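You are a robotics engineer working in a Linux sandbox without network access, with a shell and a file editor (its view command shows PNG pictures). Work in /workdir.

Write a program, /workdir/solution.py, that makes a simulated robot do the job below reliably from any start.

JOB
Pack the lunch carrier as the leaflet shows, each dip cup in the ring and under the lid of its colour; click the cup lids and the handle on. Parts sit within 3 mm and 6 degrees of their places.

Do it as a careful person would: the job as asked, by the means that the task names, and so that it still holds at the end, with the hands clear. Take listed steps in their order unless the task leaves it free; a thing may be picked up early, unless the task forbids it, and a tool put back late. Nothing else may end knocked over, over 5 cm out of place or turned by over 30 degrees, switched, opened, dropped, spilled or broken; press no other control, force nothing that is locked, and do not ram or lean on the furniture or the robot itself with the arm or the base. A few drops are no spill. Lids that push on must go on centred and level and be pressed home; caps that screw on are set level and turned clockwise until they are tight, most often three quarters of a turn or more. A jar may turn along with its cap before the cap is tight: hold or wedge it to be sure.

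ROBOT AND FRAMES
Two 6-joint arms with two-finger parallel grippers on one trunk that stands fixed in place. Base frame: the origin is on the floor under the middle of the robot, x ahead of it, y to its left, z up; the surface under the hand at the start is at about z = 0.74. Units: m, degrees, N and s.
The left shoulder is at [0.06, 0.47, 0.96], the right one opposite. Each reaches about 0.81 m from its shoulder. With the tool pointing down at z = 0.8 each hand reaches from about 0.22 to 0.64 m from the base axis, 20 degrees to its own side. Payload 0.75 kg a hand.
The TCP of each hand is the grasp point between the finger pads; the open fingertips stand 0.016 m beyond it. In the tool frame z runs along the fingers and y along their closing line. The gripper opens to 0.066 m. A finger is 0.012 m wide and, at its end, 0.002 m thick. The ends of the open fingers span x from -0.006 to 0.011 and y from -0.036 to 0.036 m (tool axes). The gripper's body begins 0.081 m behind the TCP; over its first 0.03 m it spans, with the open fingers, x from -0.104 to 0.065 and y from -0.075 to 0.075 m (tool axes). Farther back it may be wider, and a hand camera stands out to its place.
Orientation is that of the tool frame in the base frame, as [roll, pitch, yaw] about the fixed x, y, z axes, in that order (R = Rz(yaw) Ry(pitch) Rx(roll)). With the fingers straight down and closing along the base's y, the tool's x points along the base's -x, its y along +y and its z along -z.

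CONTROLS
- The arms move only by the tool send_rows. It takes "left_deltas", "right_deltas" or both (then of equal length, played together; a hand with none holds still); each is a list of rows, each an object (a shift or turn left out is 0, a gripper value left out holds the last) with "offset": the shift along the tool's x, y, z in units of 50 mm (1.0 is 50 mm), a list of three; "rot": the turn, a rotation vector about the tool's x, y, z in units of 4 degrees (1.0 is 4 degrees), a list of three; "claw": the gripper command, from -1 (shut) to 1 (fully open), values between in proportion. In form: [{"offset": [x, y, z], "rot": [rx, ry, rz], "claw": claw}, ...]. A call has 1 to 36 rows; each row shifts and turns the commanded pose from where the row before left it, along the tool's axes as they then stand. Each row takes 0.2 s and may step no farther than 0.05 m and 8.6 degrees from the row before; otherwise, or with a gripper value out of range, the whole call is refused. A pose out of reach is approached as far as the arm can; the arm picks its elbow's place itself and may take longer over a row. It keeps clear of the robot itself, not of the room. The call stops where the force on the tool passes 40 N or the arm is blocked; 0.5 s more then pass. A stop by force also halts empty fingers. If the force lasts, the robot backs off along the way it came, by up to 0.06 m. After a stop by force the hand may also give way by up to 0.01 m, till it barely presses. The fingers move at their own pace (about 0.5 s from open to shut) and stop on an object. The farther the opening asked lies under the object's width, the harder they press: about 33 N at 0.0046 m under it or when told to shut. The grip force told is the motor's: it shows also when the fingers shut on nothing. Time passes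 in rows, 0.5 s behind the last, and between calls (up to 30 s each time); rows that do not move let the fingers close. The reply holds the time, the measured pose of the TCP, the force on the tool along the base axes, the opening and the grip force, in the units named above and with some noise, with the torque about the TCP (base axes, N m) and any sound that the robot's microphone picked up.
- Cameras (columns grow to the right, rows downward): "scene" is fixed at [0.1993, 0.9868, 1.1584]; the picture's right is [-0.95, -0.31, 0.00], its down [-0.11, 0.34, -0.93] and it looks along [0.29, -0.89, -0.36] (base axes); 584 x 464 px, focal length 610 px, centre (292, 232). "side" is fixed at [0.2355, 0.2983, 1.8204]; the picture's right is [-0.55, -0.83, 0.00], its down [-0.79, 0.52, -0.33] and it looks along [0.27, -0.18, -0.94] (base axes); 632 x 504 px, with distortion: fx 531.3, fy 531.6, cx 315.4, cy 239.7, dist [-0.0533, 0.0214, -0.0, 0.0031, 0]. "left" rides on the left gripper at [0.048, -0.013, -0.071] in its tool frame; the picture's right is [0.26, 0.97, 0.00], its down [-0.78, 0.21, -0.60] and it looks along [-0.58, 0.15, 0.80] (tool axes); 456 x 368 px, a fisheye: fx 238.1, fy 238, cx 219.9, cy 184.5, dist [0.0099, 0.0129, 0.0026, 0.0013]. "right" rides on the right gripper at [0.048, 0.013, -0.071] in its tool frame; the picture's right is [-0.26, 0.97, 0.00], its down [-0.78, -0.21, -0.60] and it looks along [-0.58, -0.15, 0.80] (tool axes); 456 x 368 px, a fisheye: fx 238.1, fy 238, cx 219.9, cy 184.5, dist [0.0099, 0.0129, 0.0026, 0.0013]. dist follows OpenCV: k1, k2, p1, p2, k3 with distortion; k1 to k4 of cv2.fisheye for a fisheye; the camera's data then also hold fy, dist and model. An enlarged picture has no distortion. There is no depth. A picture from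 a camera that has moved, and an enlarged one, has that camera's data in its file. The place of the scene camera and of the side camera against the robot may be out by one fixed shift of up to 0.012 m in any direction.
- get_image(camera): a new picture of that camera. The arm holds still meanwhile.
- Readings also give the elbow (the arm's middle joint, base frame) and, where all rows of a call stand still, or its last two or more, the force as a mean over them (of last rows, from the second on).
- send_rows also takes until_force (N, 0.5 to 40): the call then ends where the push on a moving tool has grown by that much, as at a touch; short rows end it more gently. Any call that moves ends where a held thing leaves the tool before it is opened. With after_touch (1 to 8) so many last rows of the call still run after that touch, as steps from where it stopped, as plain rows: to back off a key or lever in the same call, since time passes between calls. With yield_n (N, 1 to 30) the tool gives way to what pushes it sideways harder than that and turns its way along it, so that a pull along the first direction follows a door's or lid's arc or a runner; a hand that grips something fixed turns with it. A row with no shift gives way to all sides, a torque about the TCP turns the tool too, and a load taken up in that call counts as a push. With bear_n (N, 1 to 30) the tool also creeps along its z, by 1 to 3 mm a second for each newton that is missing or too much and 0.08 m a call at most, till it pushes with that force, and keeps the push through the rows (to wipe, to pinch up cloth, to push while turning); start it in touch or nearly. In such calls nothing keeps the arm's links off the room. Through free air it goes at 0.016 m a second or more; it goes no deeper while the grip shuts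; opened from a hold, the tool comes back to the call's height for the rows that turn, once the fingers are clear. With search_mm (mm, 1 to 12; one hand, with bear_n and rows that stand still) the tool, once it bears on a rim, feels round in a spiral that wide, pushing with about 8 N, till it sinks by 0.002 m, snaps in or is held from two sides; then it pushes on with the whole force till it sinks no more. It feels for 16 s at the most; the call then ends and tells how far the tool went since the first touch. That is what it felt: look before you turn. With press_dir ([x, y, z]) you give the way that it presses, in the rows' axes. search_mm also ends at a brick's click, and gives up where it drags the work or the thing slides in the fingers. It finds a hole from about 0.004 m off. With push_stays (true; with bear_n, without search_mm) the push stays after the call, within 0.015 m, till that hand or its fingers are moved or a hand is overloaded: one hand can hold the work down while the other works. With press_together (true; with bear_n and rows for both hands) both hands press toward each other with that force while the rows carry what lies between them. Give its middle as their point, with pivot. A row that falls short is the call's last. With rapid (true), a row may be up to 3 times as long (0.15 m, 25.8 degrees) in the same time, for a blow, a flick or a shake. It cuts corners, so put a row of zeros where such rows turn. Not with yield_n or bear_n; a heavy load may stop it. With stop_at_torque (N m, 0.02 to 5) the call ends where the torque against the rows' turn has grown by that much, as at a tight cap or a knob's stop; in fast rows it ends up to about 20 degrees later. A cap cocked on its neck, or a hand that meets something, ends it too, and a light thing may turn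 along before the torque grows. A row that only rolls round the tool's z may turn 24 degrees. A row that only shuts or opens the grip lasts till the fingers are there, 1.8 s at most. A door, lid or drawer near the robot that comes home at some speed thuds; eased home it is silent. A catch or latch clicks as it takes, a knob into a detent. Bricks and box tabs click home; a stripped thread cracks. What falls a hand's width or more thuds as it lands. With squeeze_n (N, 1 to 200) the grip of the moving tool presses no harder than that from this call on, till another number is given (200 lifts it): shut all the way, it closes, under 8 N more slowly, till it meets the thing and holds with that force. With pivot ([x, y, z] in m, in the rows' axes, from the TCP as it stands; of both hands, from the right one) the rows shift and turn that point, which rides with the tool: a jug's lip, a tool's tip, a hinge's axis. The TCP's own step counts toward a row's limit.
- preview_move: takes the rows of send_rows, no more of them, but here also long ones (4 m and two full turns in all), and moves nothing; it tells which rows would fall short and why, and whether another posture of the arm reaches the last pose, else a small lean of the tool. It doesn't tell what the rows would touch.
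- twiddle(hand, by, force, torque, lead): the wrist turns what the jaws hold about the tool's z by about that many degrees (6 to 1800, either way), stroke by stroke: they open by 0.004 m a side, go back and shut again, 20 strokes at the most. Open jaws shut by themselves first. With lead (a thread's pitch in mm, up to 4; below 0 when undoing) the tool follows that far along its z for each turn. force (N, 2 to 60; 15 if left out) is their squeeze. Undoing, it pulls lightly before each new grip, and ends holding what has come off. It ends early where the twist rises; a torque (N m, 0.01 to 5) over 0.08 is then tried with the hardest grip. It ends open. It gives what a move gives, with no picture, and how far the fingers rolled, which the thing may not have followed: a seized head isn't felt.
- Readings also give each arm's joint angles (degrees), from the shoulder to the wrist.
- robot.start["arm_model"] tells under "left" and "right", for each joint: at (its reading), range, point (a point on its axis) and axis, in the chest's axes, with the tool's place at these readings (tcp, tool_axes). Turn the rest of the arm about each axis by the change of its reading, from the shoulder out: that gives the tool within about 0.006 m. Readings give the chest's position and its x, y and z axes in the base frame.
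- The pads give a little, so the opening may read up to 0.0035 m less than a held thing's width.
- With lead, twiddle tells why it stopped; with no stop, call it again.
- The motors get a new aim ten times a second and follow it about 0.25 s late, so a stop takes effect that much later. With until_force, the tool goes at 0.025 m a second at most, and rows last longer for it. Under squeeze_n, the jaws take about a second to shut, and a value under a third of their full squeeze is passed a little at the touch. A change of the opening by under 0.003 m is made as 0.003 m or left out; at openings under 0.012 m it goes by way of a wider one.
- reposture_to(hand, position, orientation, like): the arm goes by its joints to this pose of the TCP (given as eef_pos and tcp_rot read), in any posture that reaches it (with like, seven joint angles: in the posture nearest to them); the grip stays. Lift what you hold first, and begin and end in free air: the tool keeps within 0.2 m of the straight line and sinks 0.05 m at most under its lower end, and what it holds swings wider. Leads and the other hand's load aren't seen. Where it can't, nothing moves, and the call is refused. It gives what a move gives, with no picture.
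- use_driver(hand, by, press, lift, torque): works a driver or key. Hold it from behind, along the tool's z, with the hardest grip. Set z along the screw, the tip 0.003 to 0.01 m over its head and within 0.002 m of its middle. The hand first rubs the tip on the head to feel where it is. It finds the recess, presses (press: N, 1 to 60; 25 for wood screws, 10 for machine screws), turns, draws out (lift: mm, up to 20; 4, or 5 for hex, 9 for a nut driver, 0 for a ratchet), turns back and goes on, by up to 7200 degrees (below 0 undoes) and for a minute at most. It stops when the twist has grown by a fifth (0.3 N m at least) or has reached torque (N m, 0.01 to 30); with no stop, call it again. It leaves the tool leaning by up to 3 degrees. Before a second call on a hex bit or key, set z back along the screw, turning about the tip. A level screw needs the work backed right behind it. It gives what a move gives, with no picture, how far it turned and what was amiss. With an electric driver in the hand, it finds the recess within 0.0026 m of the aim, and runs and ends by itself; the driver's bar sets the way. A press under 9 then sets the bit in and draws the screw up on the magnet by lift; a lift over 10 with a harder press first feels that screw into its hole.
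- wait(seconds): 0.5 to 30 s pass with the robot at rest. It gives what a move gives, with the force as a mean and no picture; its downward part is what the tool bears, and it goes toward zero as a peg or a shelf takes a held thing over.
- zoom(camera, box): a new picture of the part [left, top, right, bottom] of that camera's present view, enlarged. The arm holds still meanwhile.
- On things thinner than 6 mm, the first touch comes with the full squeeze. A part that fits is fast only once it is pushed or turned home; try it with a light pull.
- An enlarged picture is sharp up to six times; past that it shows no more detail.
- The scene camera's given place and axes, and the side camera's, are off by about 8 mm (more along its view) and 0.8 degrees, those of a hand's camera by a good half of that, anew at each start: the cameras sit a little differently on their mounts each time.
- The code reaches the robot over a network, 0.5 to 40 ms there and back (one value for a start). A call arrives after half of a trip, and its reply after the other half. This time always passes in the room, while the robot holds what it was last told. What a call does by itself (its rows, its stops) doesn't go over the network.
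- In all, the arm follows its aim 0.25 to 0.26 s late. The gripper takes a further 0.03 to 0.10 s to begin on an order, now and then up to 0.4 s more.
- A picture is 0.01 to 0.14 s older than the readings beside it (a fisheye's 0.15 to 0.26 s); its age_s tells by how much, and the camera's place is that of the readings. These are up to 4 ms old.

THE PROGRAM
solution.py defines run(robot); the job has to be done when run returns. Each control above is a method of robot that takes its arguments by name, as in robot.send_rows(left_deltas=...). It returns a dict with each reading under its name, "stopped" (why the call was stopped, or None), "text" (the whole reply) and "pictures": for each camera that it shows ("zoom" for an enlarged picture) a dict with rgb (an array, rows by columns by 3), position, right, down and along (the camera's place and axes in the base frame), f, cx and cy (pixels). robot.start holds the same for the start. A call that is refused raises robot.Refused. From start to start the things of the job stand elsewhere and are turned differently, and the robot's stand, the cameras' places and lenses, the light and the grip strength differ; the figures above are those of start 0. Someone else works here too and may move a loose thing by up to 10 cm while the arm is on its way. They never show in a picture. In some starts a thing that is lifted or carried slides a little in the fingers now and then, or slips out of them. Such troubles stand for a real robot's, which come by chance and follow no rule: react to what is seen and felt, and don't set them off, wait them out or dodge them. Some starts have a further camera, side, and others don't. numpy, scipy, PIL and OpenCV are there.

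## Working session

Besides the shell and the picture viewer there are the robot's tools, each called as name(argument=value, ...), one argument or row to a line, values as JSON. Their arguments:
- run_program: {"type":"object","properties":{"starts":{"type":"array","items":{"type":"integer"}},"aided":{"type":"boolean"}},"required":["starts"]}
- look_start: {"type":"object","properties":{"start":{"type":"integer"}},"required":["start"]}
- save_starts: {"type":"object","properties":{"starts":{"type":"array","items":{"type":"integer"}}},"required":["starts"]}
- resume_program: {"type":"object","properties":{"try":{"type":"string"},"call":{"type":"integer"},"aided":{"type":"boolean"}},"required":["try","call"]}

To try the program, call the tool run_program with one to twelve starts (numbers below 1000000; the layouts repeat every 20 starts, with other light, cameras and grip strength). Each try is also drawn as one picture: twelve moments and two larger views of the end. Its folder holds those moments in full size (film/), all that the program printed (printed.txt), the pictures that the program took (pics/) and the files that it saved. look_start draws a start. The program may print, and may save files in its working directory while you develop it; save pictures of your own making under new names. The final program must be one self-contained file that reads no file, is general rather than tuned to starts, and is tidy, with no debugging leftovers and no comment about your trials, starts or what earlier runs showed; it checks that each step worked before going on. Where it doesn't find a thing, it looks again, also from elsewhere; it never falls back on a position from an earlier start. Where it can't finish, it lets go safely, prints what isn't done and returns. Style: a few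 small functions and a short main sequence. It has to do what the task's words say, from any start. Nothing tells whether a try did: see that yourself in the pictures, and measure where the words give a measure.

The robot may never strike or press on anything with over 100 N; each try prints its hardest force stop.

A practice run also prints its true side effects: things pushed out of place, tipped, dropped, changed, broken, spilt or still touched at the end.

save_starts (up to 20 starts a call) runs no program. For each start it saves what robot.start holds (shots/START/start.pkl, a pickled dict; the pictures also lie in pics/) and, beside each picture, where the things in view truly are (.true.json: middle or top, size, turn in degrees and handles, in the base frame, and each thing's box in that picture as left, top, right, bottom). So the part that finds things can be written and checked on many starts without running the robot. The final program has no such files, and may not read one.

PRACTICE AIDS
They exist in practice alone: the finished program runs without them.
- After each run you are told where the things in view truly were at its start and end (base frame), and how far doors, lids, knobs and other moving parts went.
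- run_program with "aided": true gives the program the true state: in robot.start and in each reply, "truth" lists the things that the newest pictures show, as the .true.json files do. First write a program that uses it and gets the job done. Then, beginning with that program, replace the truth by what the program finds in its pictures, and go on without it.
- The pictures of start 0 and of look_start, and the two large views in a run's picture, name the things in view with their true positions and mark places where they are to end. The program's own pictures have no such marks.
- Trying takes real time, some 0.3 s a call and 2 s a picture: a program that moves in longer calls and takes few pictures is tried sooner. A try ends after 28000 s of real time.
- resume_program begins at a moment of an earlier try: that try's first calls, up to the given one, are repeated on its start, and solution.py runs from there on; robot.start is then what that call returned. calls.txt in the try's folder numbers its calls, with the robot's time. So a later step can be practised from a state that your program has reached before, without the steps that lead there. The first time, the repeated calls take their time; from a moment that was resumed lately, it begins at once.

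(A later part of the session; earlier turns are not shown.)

```bash
cd /workdir/dev; cat c_view.py d_arm.py
```

```text
# ---------------------------------------------------------------- pictures

# Hue, its tolerance, and the chroma of a clear patch, in the plane of log(R / G) and log(G / B).
PAINTS = {'red': (3, 15, 0.45), 'wood': (24, 20, 0.45), 'yellow': (76, 17, 0.68), 'green': (140, 40, 0.12),
          'blue': (240, 30, 0.3), 'pale': (235, 180, 0)}


class View:
    """A picture with its camera's pose, to which outlines are fitted."""

    def __init__(self, picture, pose):
        self.picture, self.pose = picture, pose
        colour = np.log(cv2.GaussianBlur(np.float32(picture['rgb']), (0, 0), 0.8) + 30)
        chroma = colour[..., 0] - colour[..., 1] + 1j * (colour[..., 1] - colour[..., 2])
        self.free = np.ones(chroma.shape, np.uint8)
        self.layers, self.paint = {'any': colour, 'dark': -1.7 * colour.max(2)}, {}
        for kind, (hue, tolerance, _) in PAINTS.items():
            turned = chroma * np.exp(-1j * np.radians(hue))
            self.layers[kind] = np.float32(2.5 * turned.real)
            self.paint[kind] = np.float32(abs(turned) * (abs(np.angle(turned, deg=True)) <= tolerance))

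    def project(self, points):
        p, local = self.picture, (np.asarray(points) - self.pose[:3, 3]) @ self.pose[:3, :3]
        scale = 1 / np.maximum(local[..., 2], 1e-3)
        if p.get('model') == 'fisheye':
            r = np.hypot(local[..., 0], local[..., 1]) + 1e-12
            angle = np.arctan2(r, local[..., 2])
            scale = angle * np.polyval([*p['dist'][::-1], 1], angle ** 2) / r
        return local[..., :2] * scale[..., None] * [p['f'], p.get('fy', p['f'])] + [p['cx'] - 0.5, p['cy'] - 0.5]

    def hide(self, points):
        """Leave out the part of the picture that these points span."""
        hull = cv2.convexHull(np.int32(np.clip(self.project(points), -9000, 9000)))
        cv2.fillConvexPoly(self.free, hull, 0)
        cv2.polylines(self.free, [hull], True, 0, 7)

    @staticmethod
    def sample(image, pixels):
        """An image at an array (rows, columns, 2) of pixels, always with an axis for channels."""
        pixels = np.float32(np.clip(pixels, -9000, 9000))
        mode = cv2.BORDER_CONSTANT if image.dtype == np.uint8 else cv2.BORDER_REPLICATE
        return cv2.remap(image, pixels, None, cv2.INTER_LINEAR, borderMode=mode).reshape(*pixels.shape[:2], -1)

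    def sees(self, points):
        return self.sample(self.free, self.project(points)[None])[0, :, 0] > 0

    def trace(self, outline, T):
        """For each kind of contrast: the outline's points, their pixels and their outward normals."""
        pieces = placed(outline, T, self.pose[:3, 3])
        for kind in dict.fromkeys(piece[3] for piece in pieces if len(piece[0])):
            points, along, out = (np.concatenate([p[i] for p in pieces if p[3] == kind]) for i in range(3))
            pixels = self.project(points)
            normals = unit(self.project(points + 1e-4 * along) - pixels)[:, ::-1] * [1, -1]
            normals *= np.sign(((self.project(points + 1e-4 * unit(out)) - pixels) * normals).sum(1))[:, None]
            yield kind, points, pixels, normals

    def patches(self, colour, z):
        """The middles of the patches of a paint, taken to lie at this height over the table."""
        grid = np.stack(np.meshgrid(np.arange(0.2, 0.8, 0.002), np.arange(-0.6, 0.8, 0.002), z), -1)[:, :, 0]
        mask = self.sample(self.free * (self.paint[colour] > PAINTS[colour][2]), self.project(grid))
        _, _, stats, middles = cv2.connectedComponentsWithStats(mask)
        return [grid[round(row), round(column)] for (column, row), area in zip(middles[1:], stats[1:, 4]) if area > 25]

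    def painted(self, points, colour, chroma=0.08):
        """The share of these points at which the picture has the hue of a paint."""
        return np.mean(self.sample(self.paint[colour] * self.free, self.project(points)[None]) > chroma)

    def across(self, point):
        """Two directions across the view at a point, and the size of a pixel there."""
        ways = np.linalg.svd([point - self.pose[:3, 3]])[2][1:]
        return ways, 1e-3 / norm(self.project(point + 1e-3 * ways) - self.project(point), axis=1).mean()

    def search(self, outline, poses, span, fineness=14, level=False):
        """Of these poses, each moved by up to span across the view or level, the one best on edges."""
        across, pixel = self.across(poses[0][:3, 3])
        blur = max(1.2, span / pixel / fineness)
        steps = np.linspace(-span, span, 2 * int(span / (1.3 * blur * pixel) + 0.5) + 1)
        moves = np.stack(np.meshgrid(steps, steps), -1).reshape(-1, 2) @ (np.eye(2, 3) if level else across)
        slopes, best = {}, (-1, poses[0])
        for T in poses:
            score, count = 0, 0
            for kind, points, _, normals in self.trace(outline, T):
                if kind not in slopes:
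                    soft = cv2.GaussianBlur(self.layers[kind], (0, 0), blur)
                    slopes[kind] = [cv2.Sobel(soft, cv2.CV_32F, *d, scale=blur / 8) for d in ((1, 0), (0, 1))]
                at = self.project(points + moves[:, None])
                gx, gy = (self.sample(g, at) for g in slopes[kind])
                slope = gx * normals[:, :1] + gy * normals[:, 1:]
                slope = (slope ** 2).sum(2) if kind == 'any' else np.minimum(slope[..., 0], 0) ** 2
                skew = ((gx * normals[:, 1:] - gy * normals[:, :1]) ** 2).sum(2)
                free = self.sample(self.free, at)[..., 0] > 0
                score = score + np.where(free, slope / (slope + 0.04 ** 2 + 6 * skew), 0.2).sum(1)
                count += len(points)
            if score.max() / count > best[0]:
                best = score.max() / count, shift(*moves[score.argmax()]) @ T
        return best[1], blur, best[0]

    def edges(self, kind, pixels, normals, reach):
        """Along each normal: where edges lie, how clear they are, and whether the point is in view."""
        steps = np.arange(-reach, reach + 1.0)
        line = pixels[:, None] + normals[:, None] * steps[:, None]
        a, b, c = (self.sample(self.layers[kind], line + k * normals[:, None, ::-1] * [1, -1]) for k in (-1.5, 0, 1.5))
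        slope = np.gradient(a + b + c, axis=1) / 3
        slope = norm(slope, axis=2) if kind == 'any' else -slope[..., 0]
        before, here, after = slope[:, :-2], slope[:, 1:-1], slope[:, 2:]
        free = self.sample(self.free, line)[..., 0] > 0
        skew = 0.8 * norm(c - a, axis=2)[:, 1:-1]
        weight = (here > np.maximum(before, 0)) * (here >= after) * here ** 2 / (here ** 2 + 0.05 ** 2 + skew ** 2)
        offset = steps[1:-1] + np.clip(0.5 * (before - after) / np.minimum(before - 2 * here + after, -1e-9), -0.5, 0.5)
        return offset, weight * free[:, 1:-1], free[:, reach]

    def fit(self, outline, T, blur, slack):
        """Draw the outline on to the nearest edges, ever more finely.

        slack: how far the pose may be out (m along the axes, degrees about them).
        Gives the pose, the share of the outline in view that lies on edges, and the covariance.
        """
        first, prior = T, 1 / np.r_[slack[:3], np.radians(slack[3:])] ** 2
        finest = max(0.7, 0.00025 / self.across(T[:3, 3])[1])
        for width in [*np.geomspace(max(2 * blur, finest), finest, 9), finest]:
            traced = list(self.trace(outline, T))
            points, pixels, normals = (np.concatenate([t[i] for t in traced]) for i in (1, 2, 3))
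            found = [self.edges(kind, px, n, int(3 * width + 3)) for kind, _, px, n in traced]
            offset, weight, seen = map(np.concatenate, zip(*found))
            G = np.stack([((self.project(points + 1e-5 * e) - pixels) * normals).sum(1) / 1e-5 for e in np.eye(3)], 1)
            J, step = np.c_[G, np.cross(points - T[:3, 3], G)], np.zeros(6)
            gone = np.r_[T[:3, 3] - first[:3, 3], np.radians(angles(T @ inv(first)))]
            for _ in range(4):
                pull = weight * np.exp(-0.5 * ((offset - (J @ step)[:, None]) / width) ** 2)
                match = pull.sum(1) / (pull.sum(1) + 0.15)
                target = (pull * offset).sum(1) / (pull.sum(1) + 1e-12)
                weighted = J.T * match / (2 * width) ** 2
                covariance = inv(weighted @ J + np.diag(prior))
                step = covariance @ (weighted @ target - prior * gone)
            T = shift(*step[:3]) @ turn_about(T[:3, 3], np.degrees(step[3:])) @ T
        return T, (match * seen).sum() / max(seen.sum(), 0.4 * len(seen)), covariance

    def locate(self, outline, poses, span, tilt=4.0):
        T, blur, _ = self.search(outline, poses, span)
        return self.fit(outline, T, blur + 0.5, (0.015, 0.015, 0.015, tilt, tilt, 5))

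    def refine(self, outline, T, slack):
        """Correct a pose that is nearly known, from as much of the outline as is in view."""
        return self.fit(outline, T, slack / self.across(T[:3, 3])[1] / 2, (slack, slack, slack, 0.5, 0.5, 1))


# ---------------------------------------------------------------- arms

UPPER, FORE, HAND = 0.3058, 0.3, 0.2
CRUISE = 1.02
WRIST_TO_TOOL = turn(y=-90) @ DOWN


def camera_pose(picture):
    T = shift(*picture['position'])
    T[:3, :3] = Rotation.from_matrix(np.transpose([picture[k] for k in ('right', 'down', 'along')])).as_matrix()
    return T


class Arm:
    """One arm. It learns how its tool truly leans and by how many degrees each joint trails its command."""

    def __init__(self, robot, side):
        self.robot, self.side = robot, side
        self.shoulder = np.array(robot.start['arm_model'][side]['point'][1]) + robot.start['chest position']
        self.clicks, self.bias = 0, 0
        self.take(robot.start)
        self.wide = View(robot.start['pictures'][side], np.eye(4))
        self.camera = self.told_camera = inv(self.read) @ camera_pose(self.wide.picture)
        self.camera[:3, 3] = 0.0481, np.copysign(0.0128, self.camera[1, 3]), -0.071
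        self.command = camera_pose(self.wide.picture) @ inv(self.camera)
        self.bias = self.read[:3, 3] - self.command[:3, 3]      # between a move's readings and a picture's
        self.take(robot.start)
        self.offsets, self.doubt = np.zeros(7), np.diag([2, 2, 2, 1.5, 2, 0.5, 0.5]) ** 2
        self.sag, self.friction = np.array([[0, 0.45, -0.2, 0, 0.15, 0], [0.15, 1.0, 0.45, 0.15, 0.2, 0.2]])
        self.finger_fit = 0.7
        self.load = self.held = None        # the name of the part in the fingers; its pose in the tool frame

    def take(self, reply):
        self.read = shift(*np.subtract(reply[self.side + '_eef_pos'], self.bias))
        self.read[:3, :3] = Rotation.from_euler('xyz', reply[self.side + '_tcp_rot'], degrees=True).as_matrix()
        self.gap, self.force = reply[self.side + '_finger_gap'], np.array(reply[self.side + '_wrist_force'])
        self.reply = reply
        self.clicks += sum(reply['text'].count(word) for word in ('snap', 'click'))

    def wrist(self, T):
        return T[:3, 3] - HAND * T[:3, 2] - self.shoulder

    def joints(self, T):
        """The joint angles for a pose, in degrees: waist, shoulder, elbow and the wrist's three."""
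        w = self.wrist(T)
        d = np.clip(norm(w), 0.05, UPPER + FORE - 1e-6)
        lift = np.degrees(np.arcsin(w[2] / norm(w)) + np.arccos((UPPER ** 2 + d ** 2 - FORE ** 2) / (2 * UPPER * d)))
        bend = np.degrees(np.arccos((d ** 2 - UPPER ** 2 - FORE ** 2) / (2 * UPPER * FORE)))
        M = inv(turn(z=heading(w)) @ turn(y=bend - lift)) @ T @ inv(WRIST_TO_TOOL)
        pitch = np.degrees(np.arccos(np.clip(M[0, 0], -1, 1)))
        return np.array([heading(w), lift, bend, heading((-M[2, 0], M[1, 0])), pitch, heading((M[0, 2], M[0, 1]))])

    def forward(self, q):
        return (shift(*self.shoulder) @ turn(z=q[0]) @ turn(y=-q[1]) @ shift(UPPER) @ turn(y=q[2]) @ shift(FORE)
                @ turn(x=q[3]) @ turn(y=q[4]) @ shift(HAND) @ turn(x=q[5]) @ WRIST_TO_TOOL)

    def reaches(self, T, stretch=0.594):
        T = self.as_read(T)
        q = self.joints(T)
        return 0.2 < norm(self.wrist(T)) < stretch and q[1] > 12 and abs(q[3]) < 150 and 15 < q[4] < 122 and abs(q[5]) < 165

    def drawn_in(self, T, stretch):
        """The pose, moved towards the shoulder as far as needed to keep it within this stretch."""
        w = self.wrist(T)
        excess = max(0, norm(w[:2]) - np.sqrt(stretch ** 2 - w[2] ** 2))
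        return shift(*-excess * unit(w[:2])) @ T

    def error_axes(self, T):
        """The axes about which the offsets of the joints and of the camera's mount turn the tool."""
        q = self.joints(T)
        forearm = turn(z=q[0]) @ turn(y=q[2] - q[1])
        return np.c_[UP, forearm[:3, 1], forearm[:3, 0], (forearm @ turn(x=q[3]))[:3, 1], T[:3, 2], T[:3, :2]]

    def as_read(self, T):
        return turn_about(T[:3, 3], -self.error_axes(T) @ self.offsets) @ T

    @property
    def pose(self):
        """Where the tool is thought to be."""
        return turn_about(self.read[:3, 3], self.error_axes(self.read) @ self.offsets) @ self.read

    def learn(self, T, covariance, square=False):
        """Improve the offsets from a thing seen at T that stands upright, or also square to the robot.

        Gives the pose of the thing, corrected.
        """
        axes, n = self.error_axes(self.read), 3 if square else 2
        misses = (lean(T) - heading(T[:, 0]) * UP)[:n]
        noise = np.degrees(1) ** 2 * covariance[3:3 + n, 3:3 + n] + 0.3 ** 2 * np.eye(n)
        self.doubt = self.doubt + 0.15 ** 2 * np.eye(7)
        gain = self.doubt @ axes[:n].T @ inv(axes[:n] @ self.doubt @ axes[:n].T + noise)
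        self.offsets = self.offsets + gain @ misses
        self.doubt = self.doubt - gain @ axes[:n] @ self.doubt
        return turn_about(self.read[:3, 3], axes @ gain @ misses) @ T

    def send(self, poses, **options):
        """Command a series of poses."""
        for first in range(0, len(poses), 36):
            rows = []
            for T in poses[first:first + 36]:
                step, self.command = inv(self.command) @ T, T
                rows.append({'offset': (step[:3, 3] / 0.05).tolist(), 'rot': (angles(step) / 4).tolist()})
            self.take(self.robot.send_rows(**{self.side + '_deltas': rows}, **options))
            if self.reply['stopped']:
                self.command = self.read.copy()
                raise Failed(f"the {self.side} arm stopped: {self.reply['stopped']}")

    def path(self, goal, spin, stride):
        """The joint angles along the straight way to a pose, turning about the vertical by spin."""
        start = self.read
        way, rest = goal[:3, 3] - start[:3, 3], angles(inv(turn(z=spin) @ start) @ goal)
        share = np.linspace(0, 1, int(1.3 * max(norm(way) / stride, (abs(spin) + norm(rest)) / 7)) + 2)
        poses = [shift(*s * way) @ turn_about(start[:3, 3], s * spin * UP) @ start @ turn(*s * rest)
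                 for s in share - 0.3 * np.sin(2 * np.pi * share) / (2 * np.pi)]
        return np.array([self.joints(self.drawn_in(T, 0.6)) for T in poses])

    def move(self, T, stride=0.04, adapt=True):
        """Go straight to a pose, each joint commanded as far beyond it as it will trail.

        adapt: take what is missing at the end as sag; not for moves that may end on something.
        """
        goal = self.as_read(T)
        spin = wrap(2 * heading(Rotation.from_matrix((goal @ inv(self.read))[:3, :3]).as_quat()[:1:-1]))
        path = min((self.path(goal, s, stride) for s in (spin, spin - np.copysign(360, spin))),
                   key=lambda q: abs(np.diff(q, axis=0)).max(0).sum() * 9 + len(q))
        poses, side = [], np.zeros(6)
        for q, change in zip(path[1:], np.diff(path, axis=0)):
            side = np.where(abs(change) > 0.04, np.sign(change), side)
            poses.append(self.forward(q + self.sag + side * self.friction))
        self.send(self.subdivide(poses) + [poses[-1]])
        miss = adapt * np.clip(wrap(path[-1] - self.joints(self.read)), -0.8, 0.8)
        self.sag, self.friction = self.sag + 0.4 * miss, self.friction + 0.2 * side * miss

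    def above(self, T):
        """A pose over this one, at a height that clears everything."""
        return self.drawn_in(shift(z=max(0, CRUISE - T[2, 3])) @ T, 0.585)

    def travel(self, T):
        """Go up, across and down to a pose."""
        for end in self.pose, T:
            if end[2, 3] < CRUISE - 0.02:
                self.move(self.above(end))
        self.move(T)

    def park(self):
        T = shift(0.3, np.copysign(0.38, self.shoulder[1]), 1.05) @ DOWN
        if norm(self.read[:3, 3] - T[:3, 3]) > 0.02:
            self.travel(T)

    def subdivide(self, poses):
        """The poses, with more between them where a step would be too long for one row."""
        last, fine = self.command, []
        for T in poses:
            step = inv(last) @ T
            count = int(max(norm(step[:3, 3]) / 0.048, norm(angles(step)) / 8.4)) + 1
            fine += [last @ shift(*step[:3, 3] * k / count) @ turn(*angles(step) * k / count) for k in range(1, count)]
            fine.append(T)
            last = T
        return fine

    def stir(self, radius):
        """Circle twice, so that a part which bears on a rim slips into place."""
        self.send([turn(z=36 * k) @ shift(radius * min(1, k / 4, (28 - k) / 4)) @ turn(z=-36 * k) @ self.command for k in range(1, 29)])

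    def grip(self, gap, **options):
        claw = float(np.clip(2 * gap / OPEN - 1, -1, 1))
        self.take(self.robot.send_rows(**{self.side + '_deltas': [{'claw': claw}]}, **options))

    def look(self, points=None, margin=0.0):
        """A picture by the hand's camera: the whole one, or enlarged about these points."""
        if points is None:
            picture = self.robot.get_image(camera=self.side)['pictures'][self.side]
        else:
            local = apply(inv(self.pose @ self.camera), points)
            pixels, size = self.wide.project(local), self.wide.free.shape[::-1]
            border = margin * self.wide.picture['f'] / norm(local, axis=1).mean()
            low = np.clip(pixels.min(0) - border, 0, np.subtract(size, 60))
            high = np.clip(pixels.max(0) + border, low + 60, size)
            picture = self.robot.zoom(camera=self.side, box=[int(k) for k in (*low, *high)])['pictures']['zoom']
        self.read = camera_pose(picture) @ inv(self.told_camera)
        view = View(picture, self.pose @ self.camera)
        self.hide_fingers(view)
        return view

    def hide_fingers(self, view):
        for s in -1, 1:
            edges = np.concatenate([finger_edges(self.gap, s, back) for back in (0.02, 0.04, 0.07)]).reshape(-1, 3)
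            view.hide(apply(self.pose, np.r_[edges, [[-0.03, s * (self.gap / 2 + 0.035), -0.05]]]))

    def find_fingers(self):
        """Correct the camera's place on the hand by where it sees the open fingers."""
        view = self.look(apply(self.pose, [[0.02, -0.06, -0.014], [-0.03, 0.06, -0.014], [0.025, 0, 0.016]]))
        view.pose, view.free[:] = self.told_camera, 1
        towards = unit(TIP - self.told_camera[:3, 3])
        guesses = [shift(*d * towards) for d in np.arange(-0.016, 0.017, 0.002)]
        T, blur, _ = view.search(fingers_outline, guesses, 0.012)
        T, quality, _ = view.fit(fingers_outline, T, blur, (0.01, 0.01, 0.01, 0.3, 0.3, 0.3))
        if quality > self.finger_fit:
            self.finger_fit, self.camera = quality, inv(T) @ self.told_camera
```

```bash
cd /workdir/dev; cat e_world.py f_plan.py
```

```text
# ---------------------------------------------------------------- the parts

def pinch(point, yaw=0, tilt=0):
    """The tool with its fingertips at a point, leaning towards its camera's side by tilt."""
    return shift(*point) @ turn(z=yaw) @ turn(y=-tilt) @ DOWN @ shift(*-TIP)


@dataclass
class Part:
    outline: callable
    radius: float = 0.0
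    colour: str = None
    paint: tuple = (0, 0)           # radius and height of a circle on which the colour shows
    key: callable = None            # a round piece of the outline, for a quick search
    grasps: list = None             # poses of the tool in the part's frame
    width: float = 0.0              # between the fingers
    squeeze: float = 200
    symmetry: int = 15              # a turn by so many degrees leaves it the same
    distance: float = 0.15          # of the camera, for a close look


COLOURS = 'red', 'yellow', 'green'
LYING = shift(z=0.0095) @ turn(x=90) @ shift(z=-0.053)          # the handle on its side
TILTS = 0, 12, 24, 36
POST_GRASPS = [pinch((POST, 0, 0.128), side + a, tilt) for side in (90, -90) for a in (0, -30, 30) for tilt in TILTS]
RIM_GRASPS = [turn(z=a) @ pinch((0, 0.063, 0.033), side, tilt)
              for a in (0, -20, 20, -40, 40) for side in (0, 180) for tilt in TILTS]
BAR_GRASPS = [turn_about(0.053 * UP, (roll, 0, 0)) @ pinch((0, 0, 0.046), side)
              for roll in (0, -15, 15, -30, 30, -45, 45, -90, 90) for side in (0, 180)]
PARTS = {
    'left tray': Part(tray_outline),
    'right tray': Part(tray_outline),
    'frame': Part(frame_outline, 0.07, None, (0, 0.06), disc_outline, POST_GRASPS, 0.006, 200, 180, 0.27),
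    'lid': Part(lid_outline, 0.064, 'blue', (0.045, 0.01), None, [pinch(0.02 * UP, 0, tilt) for tilt in (*TILTS, 45)],
                0.024, distance=0.2),
    'handle': Part(handle_outline, 0.085, 'wood', (0.003, 0.053), None, BAR_GRASPS, 0.018, 200, 180, 0.22),
}
for c in 'blue', 'red', 'yellow':
    PARTS[c + ' tin'] = Part(partial(tin_outline, c), 0.07, c, (0.0636, 0.025), rim_outline, RIM_GRASPS, 0.003, 200, 180, 0.23)
for c in COLOURS:
    PARTS[c + ' cup'] = Part(partial(cup_outline, c), 0.017, c, (0.0168, 0.018), None,
                             [pinch(0.014 * UP, 0, tilt) for tilt in TILTS[1:]], 0.0337, 10)
    PARTS[c + ' cap'] = Part(partial(cap_outline, c), 0.02, c, (0.01, 0.0105), None,
                             [pinch(0.002 * UP, 0, tilt) for tilt in TILTS[1:]], 0.039, 20)
LOOSE = list(PARTS)
PARTS.update({c + ' ring': Part(partial(ring_outline, c), 0.021, c, (0.0193, RING)) for c in COLOURS})


def outline_points(outline, T, eye=UP * 9):
    return np.concatenate([piece[0] for piece in placed(outline, T, eye)])


def turned(name, T):
    """The poses that a part at T may equally be said to have."""
    return [T @ turn(z=a) for a in range(0, 360, PARTS[name].symmetry)]


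def stood(T):
    """The pose made upright, about a point a little above its foot."""
    return turn_about(apply(T, 0.025 * UP), lean(T)) @ T


# ---------------------------------------------------------------- finding the parts

LOOKOUTS = {'left': [(0.34, 0.26), (0.46, 0.3), (0.56, 0.36), (0.36, 0.08), (0.34, 0.52), (0.48, 0.56), (0.48, 0.16)],
            'right': [(0.34, -0.1), (0.46, -0.15), (0.55, -0.25), (0.32, -0.3), (0.44, -0.36), (0.28, 0.02)]}


def guesses(view, name):
    """The poses at which a part may lie in a wide picture, the likeliest first."""
    part, found = PARTS[name], []
    floor = TRAY if part.colour else TABLE
    if part.colour and not part.key:
        rests, yaws = ([np.eye(4), LYING, turn(z=180) @ LYING], range(0, 180, 6)) if name == 'handle' else ([np.eye(4)], [0])
        for rest in rests:
            for x, y, _ in view.patches(part.colour, floor + apply(rest, part.paint[1] * UP)[2]):
                poses = [shift(x, y, floor) @ turn(z=a) @ rest for a in yaws]
                found.append(view.search(part.outline, poses, 0.008 if name == 'handle' else 0.016, level=True))
    else:
        spots = np.array([(x, y, floor) for x in np.arange(0.28, 0.7, 0.1) for y in np.arange(-0.4, 0.7, 0.1)])
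        for spot in spots[view.sees(spots)]:
            T, _, score = view.search(part.key or part.outline, [shift(*spot)], 0.06, 25 if part.key else 10, True)
            if score > 0.3:
                poses = [T @ turn(z=a) for a in (range(0, 180, 5) if part.key else range(-8, 9, 2))]
                found.append(view.search(part.outline, poses, 0.003 if part.key else 0.02, 4, True))
    distinct = []
    for T, _, score in sorted(found, key=lambda f: -f[2]):
        if score > 0.3 and all(norm(T[:2, 3] - other[:2, 3]) > 0.02 for other in distinct):
            distinct.append(T)
    return distinct


def has_colour(view, name, T):
    part = PARTS[name]
    if not part.colour:
        return True
    points = apply(T, circle(*part.paint, 60)[0])
    return view.painted(points[np.argsort(norm(points - view.pose[:3, 3], axis=1))[:12]], part.colour) > 0.55


def examine(arm, name, T, span, identify=False):
    """Look closely at a resting part expected within span of T. Gives its pose, or None."""
    part = PARTS[name]
    view = arm.look(outline_points(part.outline, T), span + 0.004)
    seen, quality, covariance = view.locate(part.outline, [T], span)
    shown = view.sees(outline_points(part.outline, seen, view.pose[:3, 3])).mean()
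    if quality < (0.5 if name == 'handle' else 0.62) or shown < 0.6 or abs(seen[2, 3] - T[2, 3]) > 0.015:
        return None
    if identify and not has_colour(view, name, seen):
        return None
    if part.key or 'tray' in name:
        seen = arm.learn(seen, covariance, 'tray' in name)
    return seen if name == 'handle' else stood(seen)


class Bench:
    """The two arms, and where the parts were last seen."""

    def __init__(self, robot):
        self.left, self.right = self.arms = Arm(robot, 'left'), Arm(robot, 'right')
        self.places, self.stack = {}, {}

    def other(self, arm):
        return self.right if arm is self.left else self.left

    def restack(self, F):
        """Note a new pose of the frame, and with it of all that is packed."""
        self.places.update({name: F @ T for name, T in self.stack.items()})

    def taken(self, T):
        """Whether a known part already stands at this place."""
        return any(norm(T[:2, 3] - place[:2, 3]) < 0.8 * PARTS[name].radius
                   for name, place in self.places.items() if name != 'handle')

    def scan(self, arm, names):
        """Look for these parts from where the arm is."""
        if arm.finger_fit < 0.8:
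            arm.find_fingers()
        wide = arm.look()
        for name in names:
            wide.pose = arm.pose @ arm.camera
            if 'tray' in name:
                tried = [T for T in guesses(wide, name) if (T[1, 3] > 0.1) == name.startswith('left')]
            else:
                tried = [T for T in guesses(wide, name) if not self.taken(T)]
            for T in tried[:3]:
                seen = examine(arm, name, T, 0.006, identify=True)
                if seen is not None:
                    self.places[name] = seen
                    break

    def find(self, arm, names):
        """Look for these parts from one place after another, till all are found."""
        self.other(arm).park()
        for x, y in LOOKOUTS[arm.side]:
            missing = [name for name in names if name not in self.places]
            if missing or arm.finger_fit < 0.8:
                arm.travel(shift(x, y, 1.05) @ DOWN)
                self.scan(arm, missing)

    def survey(self):
        left = ['left tray', 'frame', 'blue tin', 'red tin', 'red cap'] + [c + ' cup' for c in COLOURS]
        self.find(self.left, left)
        self.find(self.right, [name for name in LOOSE if name not in left])

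    def locate(self, name):
        for arm in self.arms if name not in self.places else ():
            self.find(arm, [name])
        if name not in self.places:
            raise Failed(f'the {name} was not found')
        return self.places[name]


# ---------------------------------------------------------------- planning

HAND_POINTS = np.array([[0, -0.075, -0.081], [0, 0.075, -0.081], [0, -0.075, -0.11], [0, 0.075, -0.11], [0, 0, -0.1],
                        [0.065, 0, -0.071], [-0.104, 0, -0.11], [-0.104, 0, -0.15], [-0.05, 0, -0.13],
                        *(circle(0.045, z, 8)[0][k] for z in (-0.15, -0.2, -0.25) for k in range(8))])


def clearance(T, gap, points):
    """How far these points, the table and the robot's base lie outside a hand at T, whose body is taken a little larger."""
    x, y, z = apply(inv(T), points).T
    back, y = TIP[2] - z, abs(y)
    fingers = [y - gap / 2 - 0.002 - np.minimum(0.44 * back, 0.03), x - 0.0083 - 0.2 * back, -0.0015 - 0.35 * back - x, -back]
    rail = [y - 0.083, abs(x) - 0.04, 0.087 - back]
    cameras = [y - 0.043, x - 0.073, -0.112 - x, 0.08 - back]
    outside = np.min([np.max(box + [back - top], 0) for box, top in ((fingers, 0.1), (rail, 0.3), (cameras, 0.18))])
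    x, _, z = apply(T, HAND_POINTS).T
    return min(outside, z.min() - TABLE - 0.008, np.maximum(x - 0.18, z - 0.92).min())


def strain(arm, T, lift, gap, obstacles):
    """How awkward it is for an arm to be at a pose, back off from it and rise by lift; infinite if it cannot."""
    if not all(map(arm.reaches, (T, shift(z=lift) @ T, arm.above(T)))):
        return np.inf
    room = min(clearance(T, gap, obstacles), clearance(T @ shift(z=-0.05), OPEN, obstacles))
    twist, slant = abs(arm.joints(T)[[3, 5]]).max(), np.degrees(np.arccos(np.clip(-T[2, 2], -1, 1)))
    cost = 100 * norm(arm.wrist(T)) + 0.1 * max(0, twist - 100) + 0.5 * slant + 2000 * max(0, 0.012 - room)
    return cost if room > 0.002 else np.inf


def layout(bench):
    """The trays' middles, the middle of the gap between them, and the x of the table's near edge."""
    trays = np.array([bench.locate(side + ' tray')[:3, 3] for side in ('left', 'right')])
    return trays, trays.mean(0), trays[:, 0].mean() - 0.215


def obstacles(bench, *ignored):
    """Points on the parts as they stand, and on the leaflet behind the trays."""
    gap = layout(bench)[1]
    points = [[gap + (0.2 + 0.42 * z, y, z) for y in np.arange(-0.2, 0.21, 0.02) for z in np.arange(0, 0.27, 0.02)]]
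    for name, T in bench.places.items():
        if name not in ignored:
            points += [outline_points(PARTS[name].outline, T), T[None, :3, 3][:int(PARTS[name].radius > 0)]]
    return np.concatenate(points)


def plan(bench, name, goals, lift, *ignored):
    """The least awkward way to bring a part to one of these poses: (arm, name, its pose, grasp, goal), or None."""
    part, points, ways = PARTS[name], obstacles(bench, name, *ignored), []
    starts = turned(name, bench.locate(name))
    for arm, grasp in product(bench.arms, part.grasps):
        put = [strain(arm, goal @ grasp, lift, part.width + 0.007, points) for goal in goals]
        if min(put) < np.inf:
            take = [strain(arm, T @ grasp, 0.04, part.width + 0.016, points) for T in starts]
            ways.append((min(put) + min(take), arm, name, starts[np.argmin(take)], grasp, goals[np.argmin(put)]))
    cost, *way = min(ways, key=lambda w: w[0], default=[np.inf])
    return way if cost < np.inf else None


def relay_spots(bench, name):
    """Free places at which both arms can take a part, the easiest first."""
    part, points = PARTS[name], obstacles(bench, name)
    near = lambda spots: np.maximum(*(reach(arm, spots) for arm in bench.arms))
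    spots = free_spots(bench, name, 0.015, near)[:450:3]
    costs = [sum(min(strain(arm, T @ grasp, 0.04, part.width + 0.016, points)
                     for T in turned(name, spot) for grasp in part.grasps) for arm in bench.arms) for spot in spots]
    return [spots[k] for k in np.argsort(costs)[:8] if costs[k] < np.inf]


def free_spots(bench, name, room, cost):
    """Level places for a part with so much room around it, the cheapest first."""
    trays, gap, edge = layout(bench)
    grid = np.array([(x, y) for x in np.arange(0.25, gap[0] + 0.15, 0.01) for y in gap[1] + np.arange(-0.4, 0.41, 0.01)])
    grid = grid[grid[:, 0] > edge + PARTS[name].radius + 0.015]
    space = cKDTree(obstacles(bench, name)[:, :2]).query(grid)[0] - PARTS[name].radius
    on_tray = (abs(grid[:, None] - trays[:, :2]) < (0.17, 0.155)).all(2).any(1)
    costs = cost(grid) + 10 * np.maximum(0, room - space)
    return [shift(*grid[k], TRAY if on_tray[k] else TABLE) for k in np.argsort(costs) if space[k] > 0.005]


def reach(arm, spots):
    return norm(spots - arm.shoulder[:2], axis=1)


def lookout(eye, target, avoided):
    """A pose from which a hand sees a target between its fingers, clear of these points."""
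    ray, options = unit([-0.018, 0, -0.016] - eye.camera[:3, 3]), []
    for swing, tilt, distance in product((0, -15, 15, -30, 30), (0, -10, 10, 20), (0.27, 0.3, 0.34)):
        T = (shift(*target) @ turn(z=swing - np.copysign(90, eye.shoulder[1])) @ turn(y=-tilt) @ DOWN
             @ shift(*-(eye.camera[:3, 3] + distance * ray)))
        if eye.reaches(T):
            crowding = 2000 * max(0, 0.04 - clearance(T, OPEN, avoided))
            options.append((0.5 * abs(swing) + abs(tilt) + 300 * distance + crowding, T))
    if not options:
        raise Failed('the carrier cannot be watched')
    return min(options, key=lambda o: o[0])[1]
```

```bash
cd /workdir/dev; cat g_steps.py z_dbg.py
```

```text
# ---------------------------------------------------------------- handling

def hover_over(arm, name, T, tool):
    """Bring the camera to a good view of a part, with the tool turned like this."""
    part, tool = PARTS[name], tool.copy()
    ahead = arm.camera[:3, 3] + part.distance * np.array([-0.28, 0, 0.96])
    tool[:3, 3] = apply(T, part.paint[1] * UP) - tool[:3, :3] @ (ahead * [1, 0, 1])
    arm.travel(arm.drawn_in(tool, 0.59))


def pick_up(bench, arm, name, T, grasp):
    part = PARTS[name]
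    bench.other(arm).park()
    arm.grip(OPEN)
    hover_over(arm, name, T, T @ grasp)
    del bench.places[name]
    T = examine(arm, name, T, 0.02)
    if T is None:
        raise Failed(f'the {name} is not where it was')
    arm.move(T @ grasp @ shift(z=-0.05))
    arm.grip(part.width + 0.016)
    T, quality, _ = arm.look(outline_points(part.outline, T), 0.006).refine(part.outline, T, 0.002)
    if quality < 0.45:
        raise Failed(f'the {name} has moved')
    arm.move(T @ grasp @ shift(z=-0.04 if name == 'frame' else -0.025), 0.012)
    arm.move(T @ grasp, 0.01, adapt=False)
    arm.grip(0, squeeze_n=part.squeeze)
    if not part.width - min(0.005, 0.6 * part.width) < arm.gap < part.width + 0.004:
        raise Failed(f'the fingers missed the {name}')
    arm.load, arm.held = name, inv(arm.pose) @ T
    arm.move(shift(z=0.04) @ arm.pose, 0.012)


def let_go(arm):
    arm.grip(arm.gap + 0.009)
    arm.load = None
    arm.move(arm.pose @ shift(z=-0.05), 0.015)


def set_down(bench, arm, goal):
    arm.travel(shift(z=0.035) @ goal @ inv(arm.held))
    with suppress(Failed):
        track(arm, arm, 0.015)
    arm.move(shift(z=0.018) @ goal @ inv(arm.held), 0.012)
    arm.move(shift(z=-0.004) @ goal @ inv(arm.held), 0.008, adapt=False)
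    bench.places[arm.load] = goal
    let_go(arm)


def fetch(bench, name, goals, lift, *ignored):
    """Pick a part up so that it can be brought to one of its goals; the other arm passes it on if need be."""
    way = plan(bench, name, goals, lift, *ignored)
    for spot in () if way else relay_spots(bench, name):
        passing = plan(bench, name, turned(name, spot), 0.035)
        if passing:
            pick_up(bench, *passing[:-1])
            set_down(bench, passing[0], passing[-1])
            way = plan(bench, name, goals, lift, *ignored)
            break
    if not way:
        raise Failed(f'no arm can bring the {name} to its place')
    pick_up(bench, *way[:-1])
    return way[0], way[-1]


def carry(bench, name, spots):
    set_down(bench, *fetch(bench, name, [T for spot in spots for T in turned(name, spot)], 0.035))


def track(arm, eye, span):
    """Measure by an arm's camera where the part is that this or the other arm holds."""
    outline, T = PARTS[arm.load].outline, arm.pose @ arm.held
    view = eye.look(outline_points(outline, T), span + 0.006)
    arm.hide_fingers(view)
    T, quality, _ = view.locate(outline, [T], span) if span > 0.003 else view.refine(outline, T, 0.001)
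    if quality < 0.45:
        raise Failed(f'the {arm.load} is not seen in the hand')
    arm.held = inv(arm.pose) @ T
    return T


def see_past(arm, eye, outline, poses, span, tilt):
    """Measure a thing past the part that an arm holds over it."""
    view = eye.look(outline_points(outline, poses[0]), span + 0.004)
    arm.hide_fingers(view)
    view.hide(outline_points(PARTS[arm.load].outline, arm.pose @ arm.held, view.pose[:3, 3]))
    T, quality, covariance = view.locate(outline, poses, span, tilt) if span > 0.003 else view.refine(outline, poses[0], span)
    if quality < 0.4:
        raise Lost(f'the place for the {arm.load} is not seen')
    return T, covariance


def descend(arm, eye, goal, height, adapt=False):
    """Lower the held part to so high over its goal. Gives the miss, as a camera sees it."""
    arm.move(shift(z=height) @ goal @ inv(arm.held), 0.01, adapt)
    return inv(shift(z=height) @ goal) @ track(arm, eye, 0.002 if eye is arm else 0.005)


def steer(arm, eye, goal, height, within):
    """Descend till the part is in line. The joints go true only one way, so each try starts from above."""
    for attempt in range(6):
        if attempt:
            arm.move(shift(z=0.014) @ arm.pose, 0.012, adapt=False)
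        miss = descend(arm, eye, goal, height, adapt=True)
        if norm(miss[:2, 3]) < within and norm(angles(miss)) < 1.5:
            break


def confirm(bench, eye, name, goal, outline):
    """Check that a part which has been let go sits at its goal, and count it as packed."""
    T, quality, _ = eye.look(outline_points(outline, goal), 0.008).locate(outline, [goal], 0.004, 2)
    if quality < 0.45:
        raise Failed(f'the {name} is not seen at its place')
    bench.places[name], miss = T, inv(goal) @ T
    if norm(miss[:2, 3]) > 0.004 or miss[2, 3] > 0.003 or norm(angles(miss)) > 5:
        raise Failed(f'the {name} does not sit well')
    bench.stack[name] = inv(bench.places['frame']) @ goal


def press(arm, touch, clicks):
    """Push down with the shut fingertips, from a pose in which they just touch, till so many clicks are heard."""
    arm.grip(0, squeeze_n=200)
    arm.move(shift(z=0.02) @ touch)
    arm.move(shift(z=0.008) @ touch, 0.012)
    arm.move(touch, 0.01, adapt=False)
    with suppress(Failed):
        for _ in range(10):
            if arm.clicks >= clicks:
                break
            arm.send([shift(z=-0.006) @ arm.command])
    arm.move(shift(z=0.02) @ touch, 0.01)


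# ---------------------------------------------------------------- the steps of the leaflet

def place_frame(bench, name):
    """Pass the cups and their lids to the left arm, and stand the frame where both arms can work on it."""
    left, right, gap = bench.left, bench.right, layout(bench)[1]
    for small in [f'{c} {kind}' for kind in ('cup', 'cap') for c in COLOURS]:
        if bench.locate(small)[1, 3] < gap[1]:
            cost = lambda spots: abs(reach(left, spots) - 0.42) + 5 * np.maximum(0, gap[1] + 0.19 - spots[:, 1])
            carry(bench, small, free_spots(bench, small, 0.04, cost)[:1])
    cost = lambda spots: 4 * np.maximum(0, reach(left, spots) - 0.53) + reach(right, spots)
    carry(bench, name, [T for T in free_spots(bench, name, 0.018, cost) if T[2, 3] == TABLE][:1])
    bench.stack[name] = np.eye(4)


def stack_outline(tins, eye):
    """The frame's posts with the last of these tins on top, or the empty frame."""
    if not tins:
        return frame_outline(eye)
    posts = only(posts_outline(eye), lambda p: p[:, 2] > SEATS[tins[-1]] + 0.045)
    return posts + placed(PARTS[tins[-1]].outline, shift(z=SEATS[tins[-1]]), eye)


def watch(bench, arm, goal):
    """Have the other hand's camera measure the frame and the part held over it. Gives the goal as it sees it."""
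    eye, F = bench.other(arm), bench.places['frame']
    hand = np.concatenate([apply(T, HAND_POINTS) for T in (arm.pose, goal @ inv(arm.held))])
    eye.grip(OPEN)
    eye.travel(lookout(eye, apply(F, 0.15 * UP), hand))
    track(arm, eye, 0.025)
    outline = partial(stack_outline, [name for name in bench.stack if 'tin' in name])
    bench.restack(stood(eye.learn(*see_past(arm, eye, outline, [F @ turn(z=a) for a in (0, -3, 3, -6, 6)], 0.025, 4))))
    track(arm, eye, 0.012)
    return bench.places['frame'] @ inv(F) @ goal


def lower_on(bench, name):
    """Lower a tin, the lid or the handle on to the carrier while the other hand's camera watches."""
    mouth = {'lid': 0.008, 'handle': POST_TOP - SEATS['handle']}.get(name, POST_TOP - EAR - SEATS[name])
    arm, goal = fetch(bench, name, turned(name, bench.places['frame'] @ shift(z=SEATS[name])), mouth + 0.045)
    arm.travel(shift(z=mouth + 0.045) @ goal @ inv(arm.held))
    eye, goal = bench.other(arm), watch(bench, arm, goal)
    descend(arm, eye, goal, mouth + 0.025, adapt=True)
    steer(arm, eye, goal, mouth + 0.006, 0.001)
    for height in *np.arange(mouth - 0.01, 0.01, -0.035), 0.003, -0.004:
        miss = descend(arm, eye, goal, height)
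        if miss[2, 3] > 0.0075 or norm(angles(miss)) > 6:
            raise Failed(f'the {name} is caught on its way down')
    let_go(arm)
    confirm(bench, eye, name, goal, PARTS[name].outline)
    eye.park()


def find_rings(bench):
    arm, tin = bench.left, bench.places['yellow tin']
    bench.right.park()
    hover_over(arm, 'yellow tin', tin, turn(z=heading(tin[:3, 3] - arm.shoulder)) @ DOWN)
    tin = examine(arm, 'yellow tin', tin, 0.02)
    if tin is None:
        raise Lost('the yellow tin is not where it was')
    bench.restack(tin @ inv(bench.stack['yellow tin']))
    view = arm.look(outline_points(rim_outline, tin))
    for c in COLOURS:
        ring, poses = PARTS[c + ' ring'], [tin @ turn(z=a) @ shift(RING_CIRCLE, 0, TIN_FLOOR) for a in range(0, 360, 2)]
        T = max(poses, key=lambda T: view.painted(apply(T, circle(*ring.paint, 40)[0]), c, PAINTS[c][2]))
        if not has_colour(view, c + ' ring', T) or view.refine(ring.outline, T, 0.002)[1] < 0.5:
            raise Failed(f'the {c} ring was not found')
        bench.places[c + ' ring'], bench.stack[c + ' ring'] = T, inv(bench.places['frame']) @ T


def filled_ring_outline(colour, eye):
    return only(ring_outline(colour, eye), clear_of(eye, 0.017, 0, 0.027)) + cup_top_outline(colour, eye)


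def centre_on(bench, name, wide, fine, seat):
    """Set a cup into its ring, or a lid on its cup, by the hand's own camera. Gives the arm and the place.

    wide, fine: outlines of what lies below, to find it and to measure it.
    """
    colour = PARTS[name].colour
    if colour + ' ring' not in bench.stack:
        find_rings(bench)
    goals = [bench.places[colour + ' ring'] @ shift(z=seat) @ turn(z=a) for a in (0, -12, 12, -24, 24)]
    arm, goal = fetch(bench, name, goals, 0.07, colour + ' ring', colour + ' cup')
    arm.travel(shift(z=0.07) @ goal @ inv(arm.held))
    track(arm, arm, 0.008)
    for outline, span, height in (wide, 0.012, 0.03), (fine, 0.002, 0.01):
        below = partial(placed, partial(outline, colour), shift(z=-seat))
        goal[:3, 3] = see_past(arm, arm, below, [goal], span, 0.5)[0][:3, 3]
        steer(arm, arm, goal, height, span)
    arm.move(shift(z=-0.001) @ goal @ inv(arm.held), 0.006, adapt=False)
    arm.stir(0.0035)
    let_go(arm)
    return arm, goal


def seat_cup(bench, name):
    arm, goal = centre_on(bench, name, ring_outline, ring_outline, 0)
    confirm(bench, arm, name, goal, partial(cup_top_outline, PARTS[name].colour))


def cap_cup(bench, name):
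    arm, goal = centre_on(bench, name, filled_ring_outline, cup_top_outline, CAP_SEAT)
    confirm(bench, arm, name, goal, PARTS[name].outline)
    press(arm, bench.places[name] @ pinch(0.0115 * UP, 0, 10), arm.clicks + 1)


def click_handle(bench, name):
    arm, T = bench.left, bench.places['handle']
    bench.right.park()
    tip = pinch(0.062 * UP, 90)
    T = min(turned('handle', T), key=lambda T: abs(arm.joints(T @ tip)[5]))
    hover_over(arm, 'handle', T, T @ tip)
    T = examine(arm, 'handle', T, 0.012)
    press(arm, stood(T) @ tip, arm.clicks + 2)
    examine(arm, 'handle', T, 0.004)
    arm.park()


SEATS = {'blue tin': 0.007, 'red tin': 0.052, 'yellow tin': 0.097, 'lid': 0.142, 'handle': 0.15}
CAP_SEAT, EAR = 0.021, 0.0334
STEPS = {'frame': place_frame, 'blue tin': lower_on, 'red tin': lower_on, 'yellow tin': lower_on,
         **{c + ' cup': seat_cup for c in COLOURS}, **{c + ' cap': cap_cup for c in COLOURS},
         'lid': lower_on, 'handle': lower_on, 'click': click_handle}


def steps(bench):
    yield bench.survey
    for name, step in STEPS.items():
        yield partial(step, bench, name)


# ================= development harness
import pickle,time,sys,traceback,os
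np.set_printoptions(precision=1,suppress=True,linewidth=220)
TRUE={'left tray':'rice and adobo tray','right tray':'carrier lid tray','frame':'carrier frame','lid':'carrier lid','handle':'carrier handle','blue tin':'blue rice tin','red tin':'red adobo tin','yellow tin':'yellow dip tin',**{c+' cup':c+' dip cup' for c in COLOURS},**{c+' cap':c+' cup lid' for c in COLOURS}}
class Dbg: calls=0; t=0; n=0; fits=[]; truth={}; out=None; cur=None
def log(*a):
    if Dbg.out is None: Dbg.out=open('log.txt','w')
    print(f'[{Dbg.calls} {Dbg.t:.0f}s]',*a,file=Dbg.out,flush=True)
class Rob:
    def __init__(s,r): s.r=r; s.start=r.start; s.Refused=r.Refused
    def __getattr__(s,k):
        def f(**kw):
            Dbg.calls+=1; r=getattr(s.r,k)(**kw); Dbg.t=r.get('t',Dbg.t)
            for t in r.get('truth',[]): Dbg.truth[t['name']]=t
            for key in r:
                if ('sound' in key or 'heard' in key) and r[key]: log('   SOUND',key,repr(r[key]))
            if 'heard' in r['text']: log('   HEARD',r['text'][r['text'].index('heard'):][:100])
            if r.get('stopped'): log('   STOPPED',r['stopped'])
            if Dbg.n<0: log(r['text'])
            return r
        return f
def pz(T): return f'{T[:3,3]*1e3} yaw {heading(T[:,0]):.1f} lean {lean(T)[:2]}'
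def tru(name):
    t=Dbg.truth.get(TRUE.get(name))
    return f"| true {np.array(t['centre'])*1e3} yaw {t['yaw']} tilt {t['tilt']} foot {t['foot_top_z']}" if t else ''
def caller(skip=('locate','refine','fit','_fit','_move','settle','travel','f','wrapper')):
    f=sys._getframe(2); names=[]
    while f and len(names)<2:
        if f.f_code.co_name not in skip: names.append(f)
        f=f.f_back
    return names
_f=View.fit
def _fit(self,outline,T,blur,slack):
    r=_f(self,outline,T,blur,slack); c=caller(); loc=c[0].f_locals
    name=loc.get('name') or getattr(loc.get('arm'),'load',None) or ''
    if c[0].f_code.co_name=='see_past': name='frame' if c[1].f_code.co_name=='watch' else name.replace('cup','ring').replace('cap','cup')
    if c[0].f_code.co_name=='find_rings': name=loc['c']+' ring'
    Dbg.n+=1
    log(f'  fit#{Dbg.n} {c[0].f_code.co_name}<{c[1].f_code.co_name} {name} q {r[1]:.2f} {pz(r[0])} moved {(r[0][:3,3]-T[:3,3])*1e3} sd {np.sqrt(np.diag(r[2]))[:3]*1e3}',tru(name))
    im=self.picture['rgb'].copy(); im[self.free==0]=im[self.free==0]//2+np.uint8([0,0,50])
    for k,_,px,n in self.trace(outline,r[0]):
        for p in px:
            if abs(p).max()<3000: cv2.circle(im,tuple(int(v) for v in np.round(p*16)),12,(0,255,255),-1,cv2.LINE_AA,4)
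    cv2.putText(im,f'{Dbg.n} {c[0].f_code.co_name} {name} {r[1]:.2f}',(3,14),0,.5,(255,0,255),1,cv2.LINE_AA)
    cv2.imwrite(f'f{Dbg.n:04d}.jpg',im[...,::-1],[1,88])
    Dbg.fits.append(dict(n=Dbg.n,call=Dbg.calls,who=c[0].f_code.co_name,name=name,pose=self.pose,free=np.packbits(self.free),T0=T,T=r[0],q=r[1],cov=r[2],pic={k:v for k,v in self.picture.items() if k!='rgb'},jpg=cv2.imencode('.jpg',self.picture['rgb'],[1,95])[1]))
    return r
View.fit=_fit
_m=Arm.move; Dbg.moves=[]
def _move(self,T,*a,**k):
    q0=self.joints(self.read)
    try: _m(self,T,*a,**k)
    finally:
        Dbg.moves.append(dict(arm=self.side,load=self.load,a=a,k=k,q0=q0,goal=self.joints(self.as_read(T)),cmd=self.joints(self.command),q=self.joints(self.read),side=Dbg.side,call=Dbg.calls))
        if 'short by' in self.reply['text']: i=self.reply['text'].index('short by'); log('   SHORT',self.reply['text'][max(0,i-120):i+40].replace('\n',' '))
        c=caller(); log(f' move {self.side[0]} {c[0].f_code.co_name} to {T[:3,3]*1e3} miss {(self.pose[:3,3]-T[:3,3])*1e3} {norm(angles(inv(T)@self.pose)):.1f}deg q {self.joints(self.read)[3:].round()} F {self.force} gap {self.gap*1e3:.1f}')
Arm.move=_move
_g=Arm.grip
def _grip(self,*a,**k): _g(self,*a,**k); log(f' grip {self.side[0]} {a} gap {self.gap*1e3:.1f} force',self.reply[self.side+'_gripper_force'])
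Arm.grip=_grip
_p=plan
def plan(bench,name,goals,*a):
    t=time.process_time(); w=_p(bench,name,goals,*a); Dbg.cur=name
    log(f'plan {name} {time.process_time()-t:.1f}s',w and f'{w[0].side} start {pz(w[2])} axis {w[3][:3,2].round(2).tolist()} goal {pz(w[4])} clear {clearance(w[2]@w[3],PARTS[name].width+.016,obstacles(bench,name,*a[1:]))*1e3:.0f} {clearance(w[4]@w[3],PARTS[name].width+.007,obstacles(bench,name,*a[1:]))*1e3:.0f}'); return w
_s=Arm.send
def _send(self,*a,**k):
    f=sys._getframe(1); Dbg.side=f.f_locals.get('side')
    try: _s(self,*a,**k)
    finally:
        if f.f_code.co_name=='press': t=f.f_locals['touch']; log('   PRESS',(self.pose[:3,3]-t[:3,3])*1e3,angles(self.pose@inv(t)),'F',self.force,tru(Dbg.cur))
Arm.send=_send
_st=descend
def descend(arm,eye,goal,height,*a,**k):
    m=_st(arm,eye,goal,height,*a,**k); log(f'   MISS {arm.load} h {height*1e3:.0f}',m[:3,3]*1e3,angles(m)); return m
def save(bench,k):
    pickle.dump(dict(calls=Dbg.calls,places=bench.places,stack=bench.stack,k=k,arms=[{a:v for a,v in arm.__dict__.items() if a not in('robot','wide','reply')}|{'pic':arm.wide.picture} for arm in bench.arms]),open(f'state{k}.pkl','wb'))
def restore(robot,f):
    S=pickle.load(open(f,'rb')); bench=Bench.__new__(Bench); bench.places,bench.stack=S['places'],S['stack']; arms=[]
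    for d in S['arms']:
        a=Arm.__new__(Arm); a.__dict__.update(d); a.robot=robot; a.clicks=0; a.friction=d.get('friction',np.array([0.15, 1.0, 0.45, 0.15, 0.2, 0.2])); a.wide=View(d['pic'],np.eye(4)); a.reply=robot.start; arms.append(a)
    bench.left,bench.right=bench.arms=tuple(arms); Dbg.calls=S['calls']; return bench,S['k']
def run(robot):
    robot=Rob(robot); bench,first=restore(robot,RESUME) if RESUME else (Bench(robot),0)
    try:
        for k,step in enumerate(steps(bench)):
            if k<first: continue
            if k>=LAST: k-=1; break
            log(f'STEP {k}',getattr(step,'func',step).__name__,getattr(step,'args',[0])[1:],f'cpu {time.process_time():.0f}'); save(bench,k)
            step()
        save(bench,k+1); log('END')
    except Exception as e:
        log('ERROR',traceback.format_exc()); print('step',k,repr(e))
    pickle.dump(Dbg.moves,open('moves.pkl','wb')); pickle.dump(Dbg.fits,open('fits.pkl','wb'))
```

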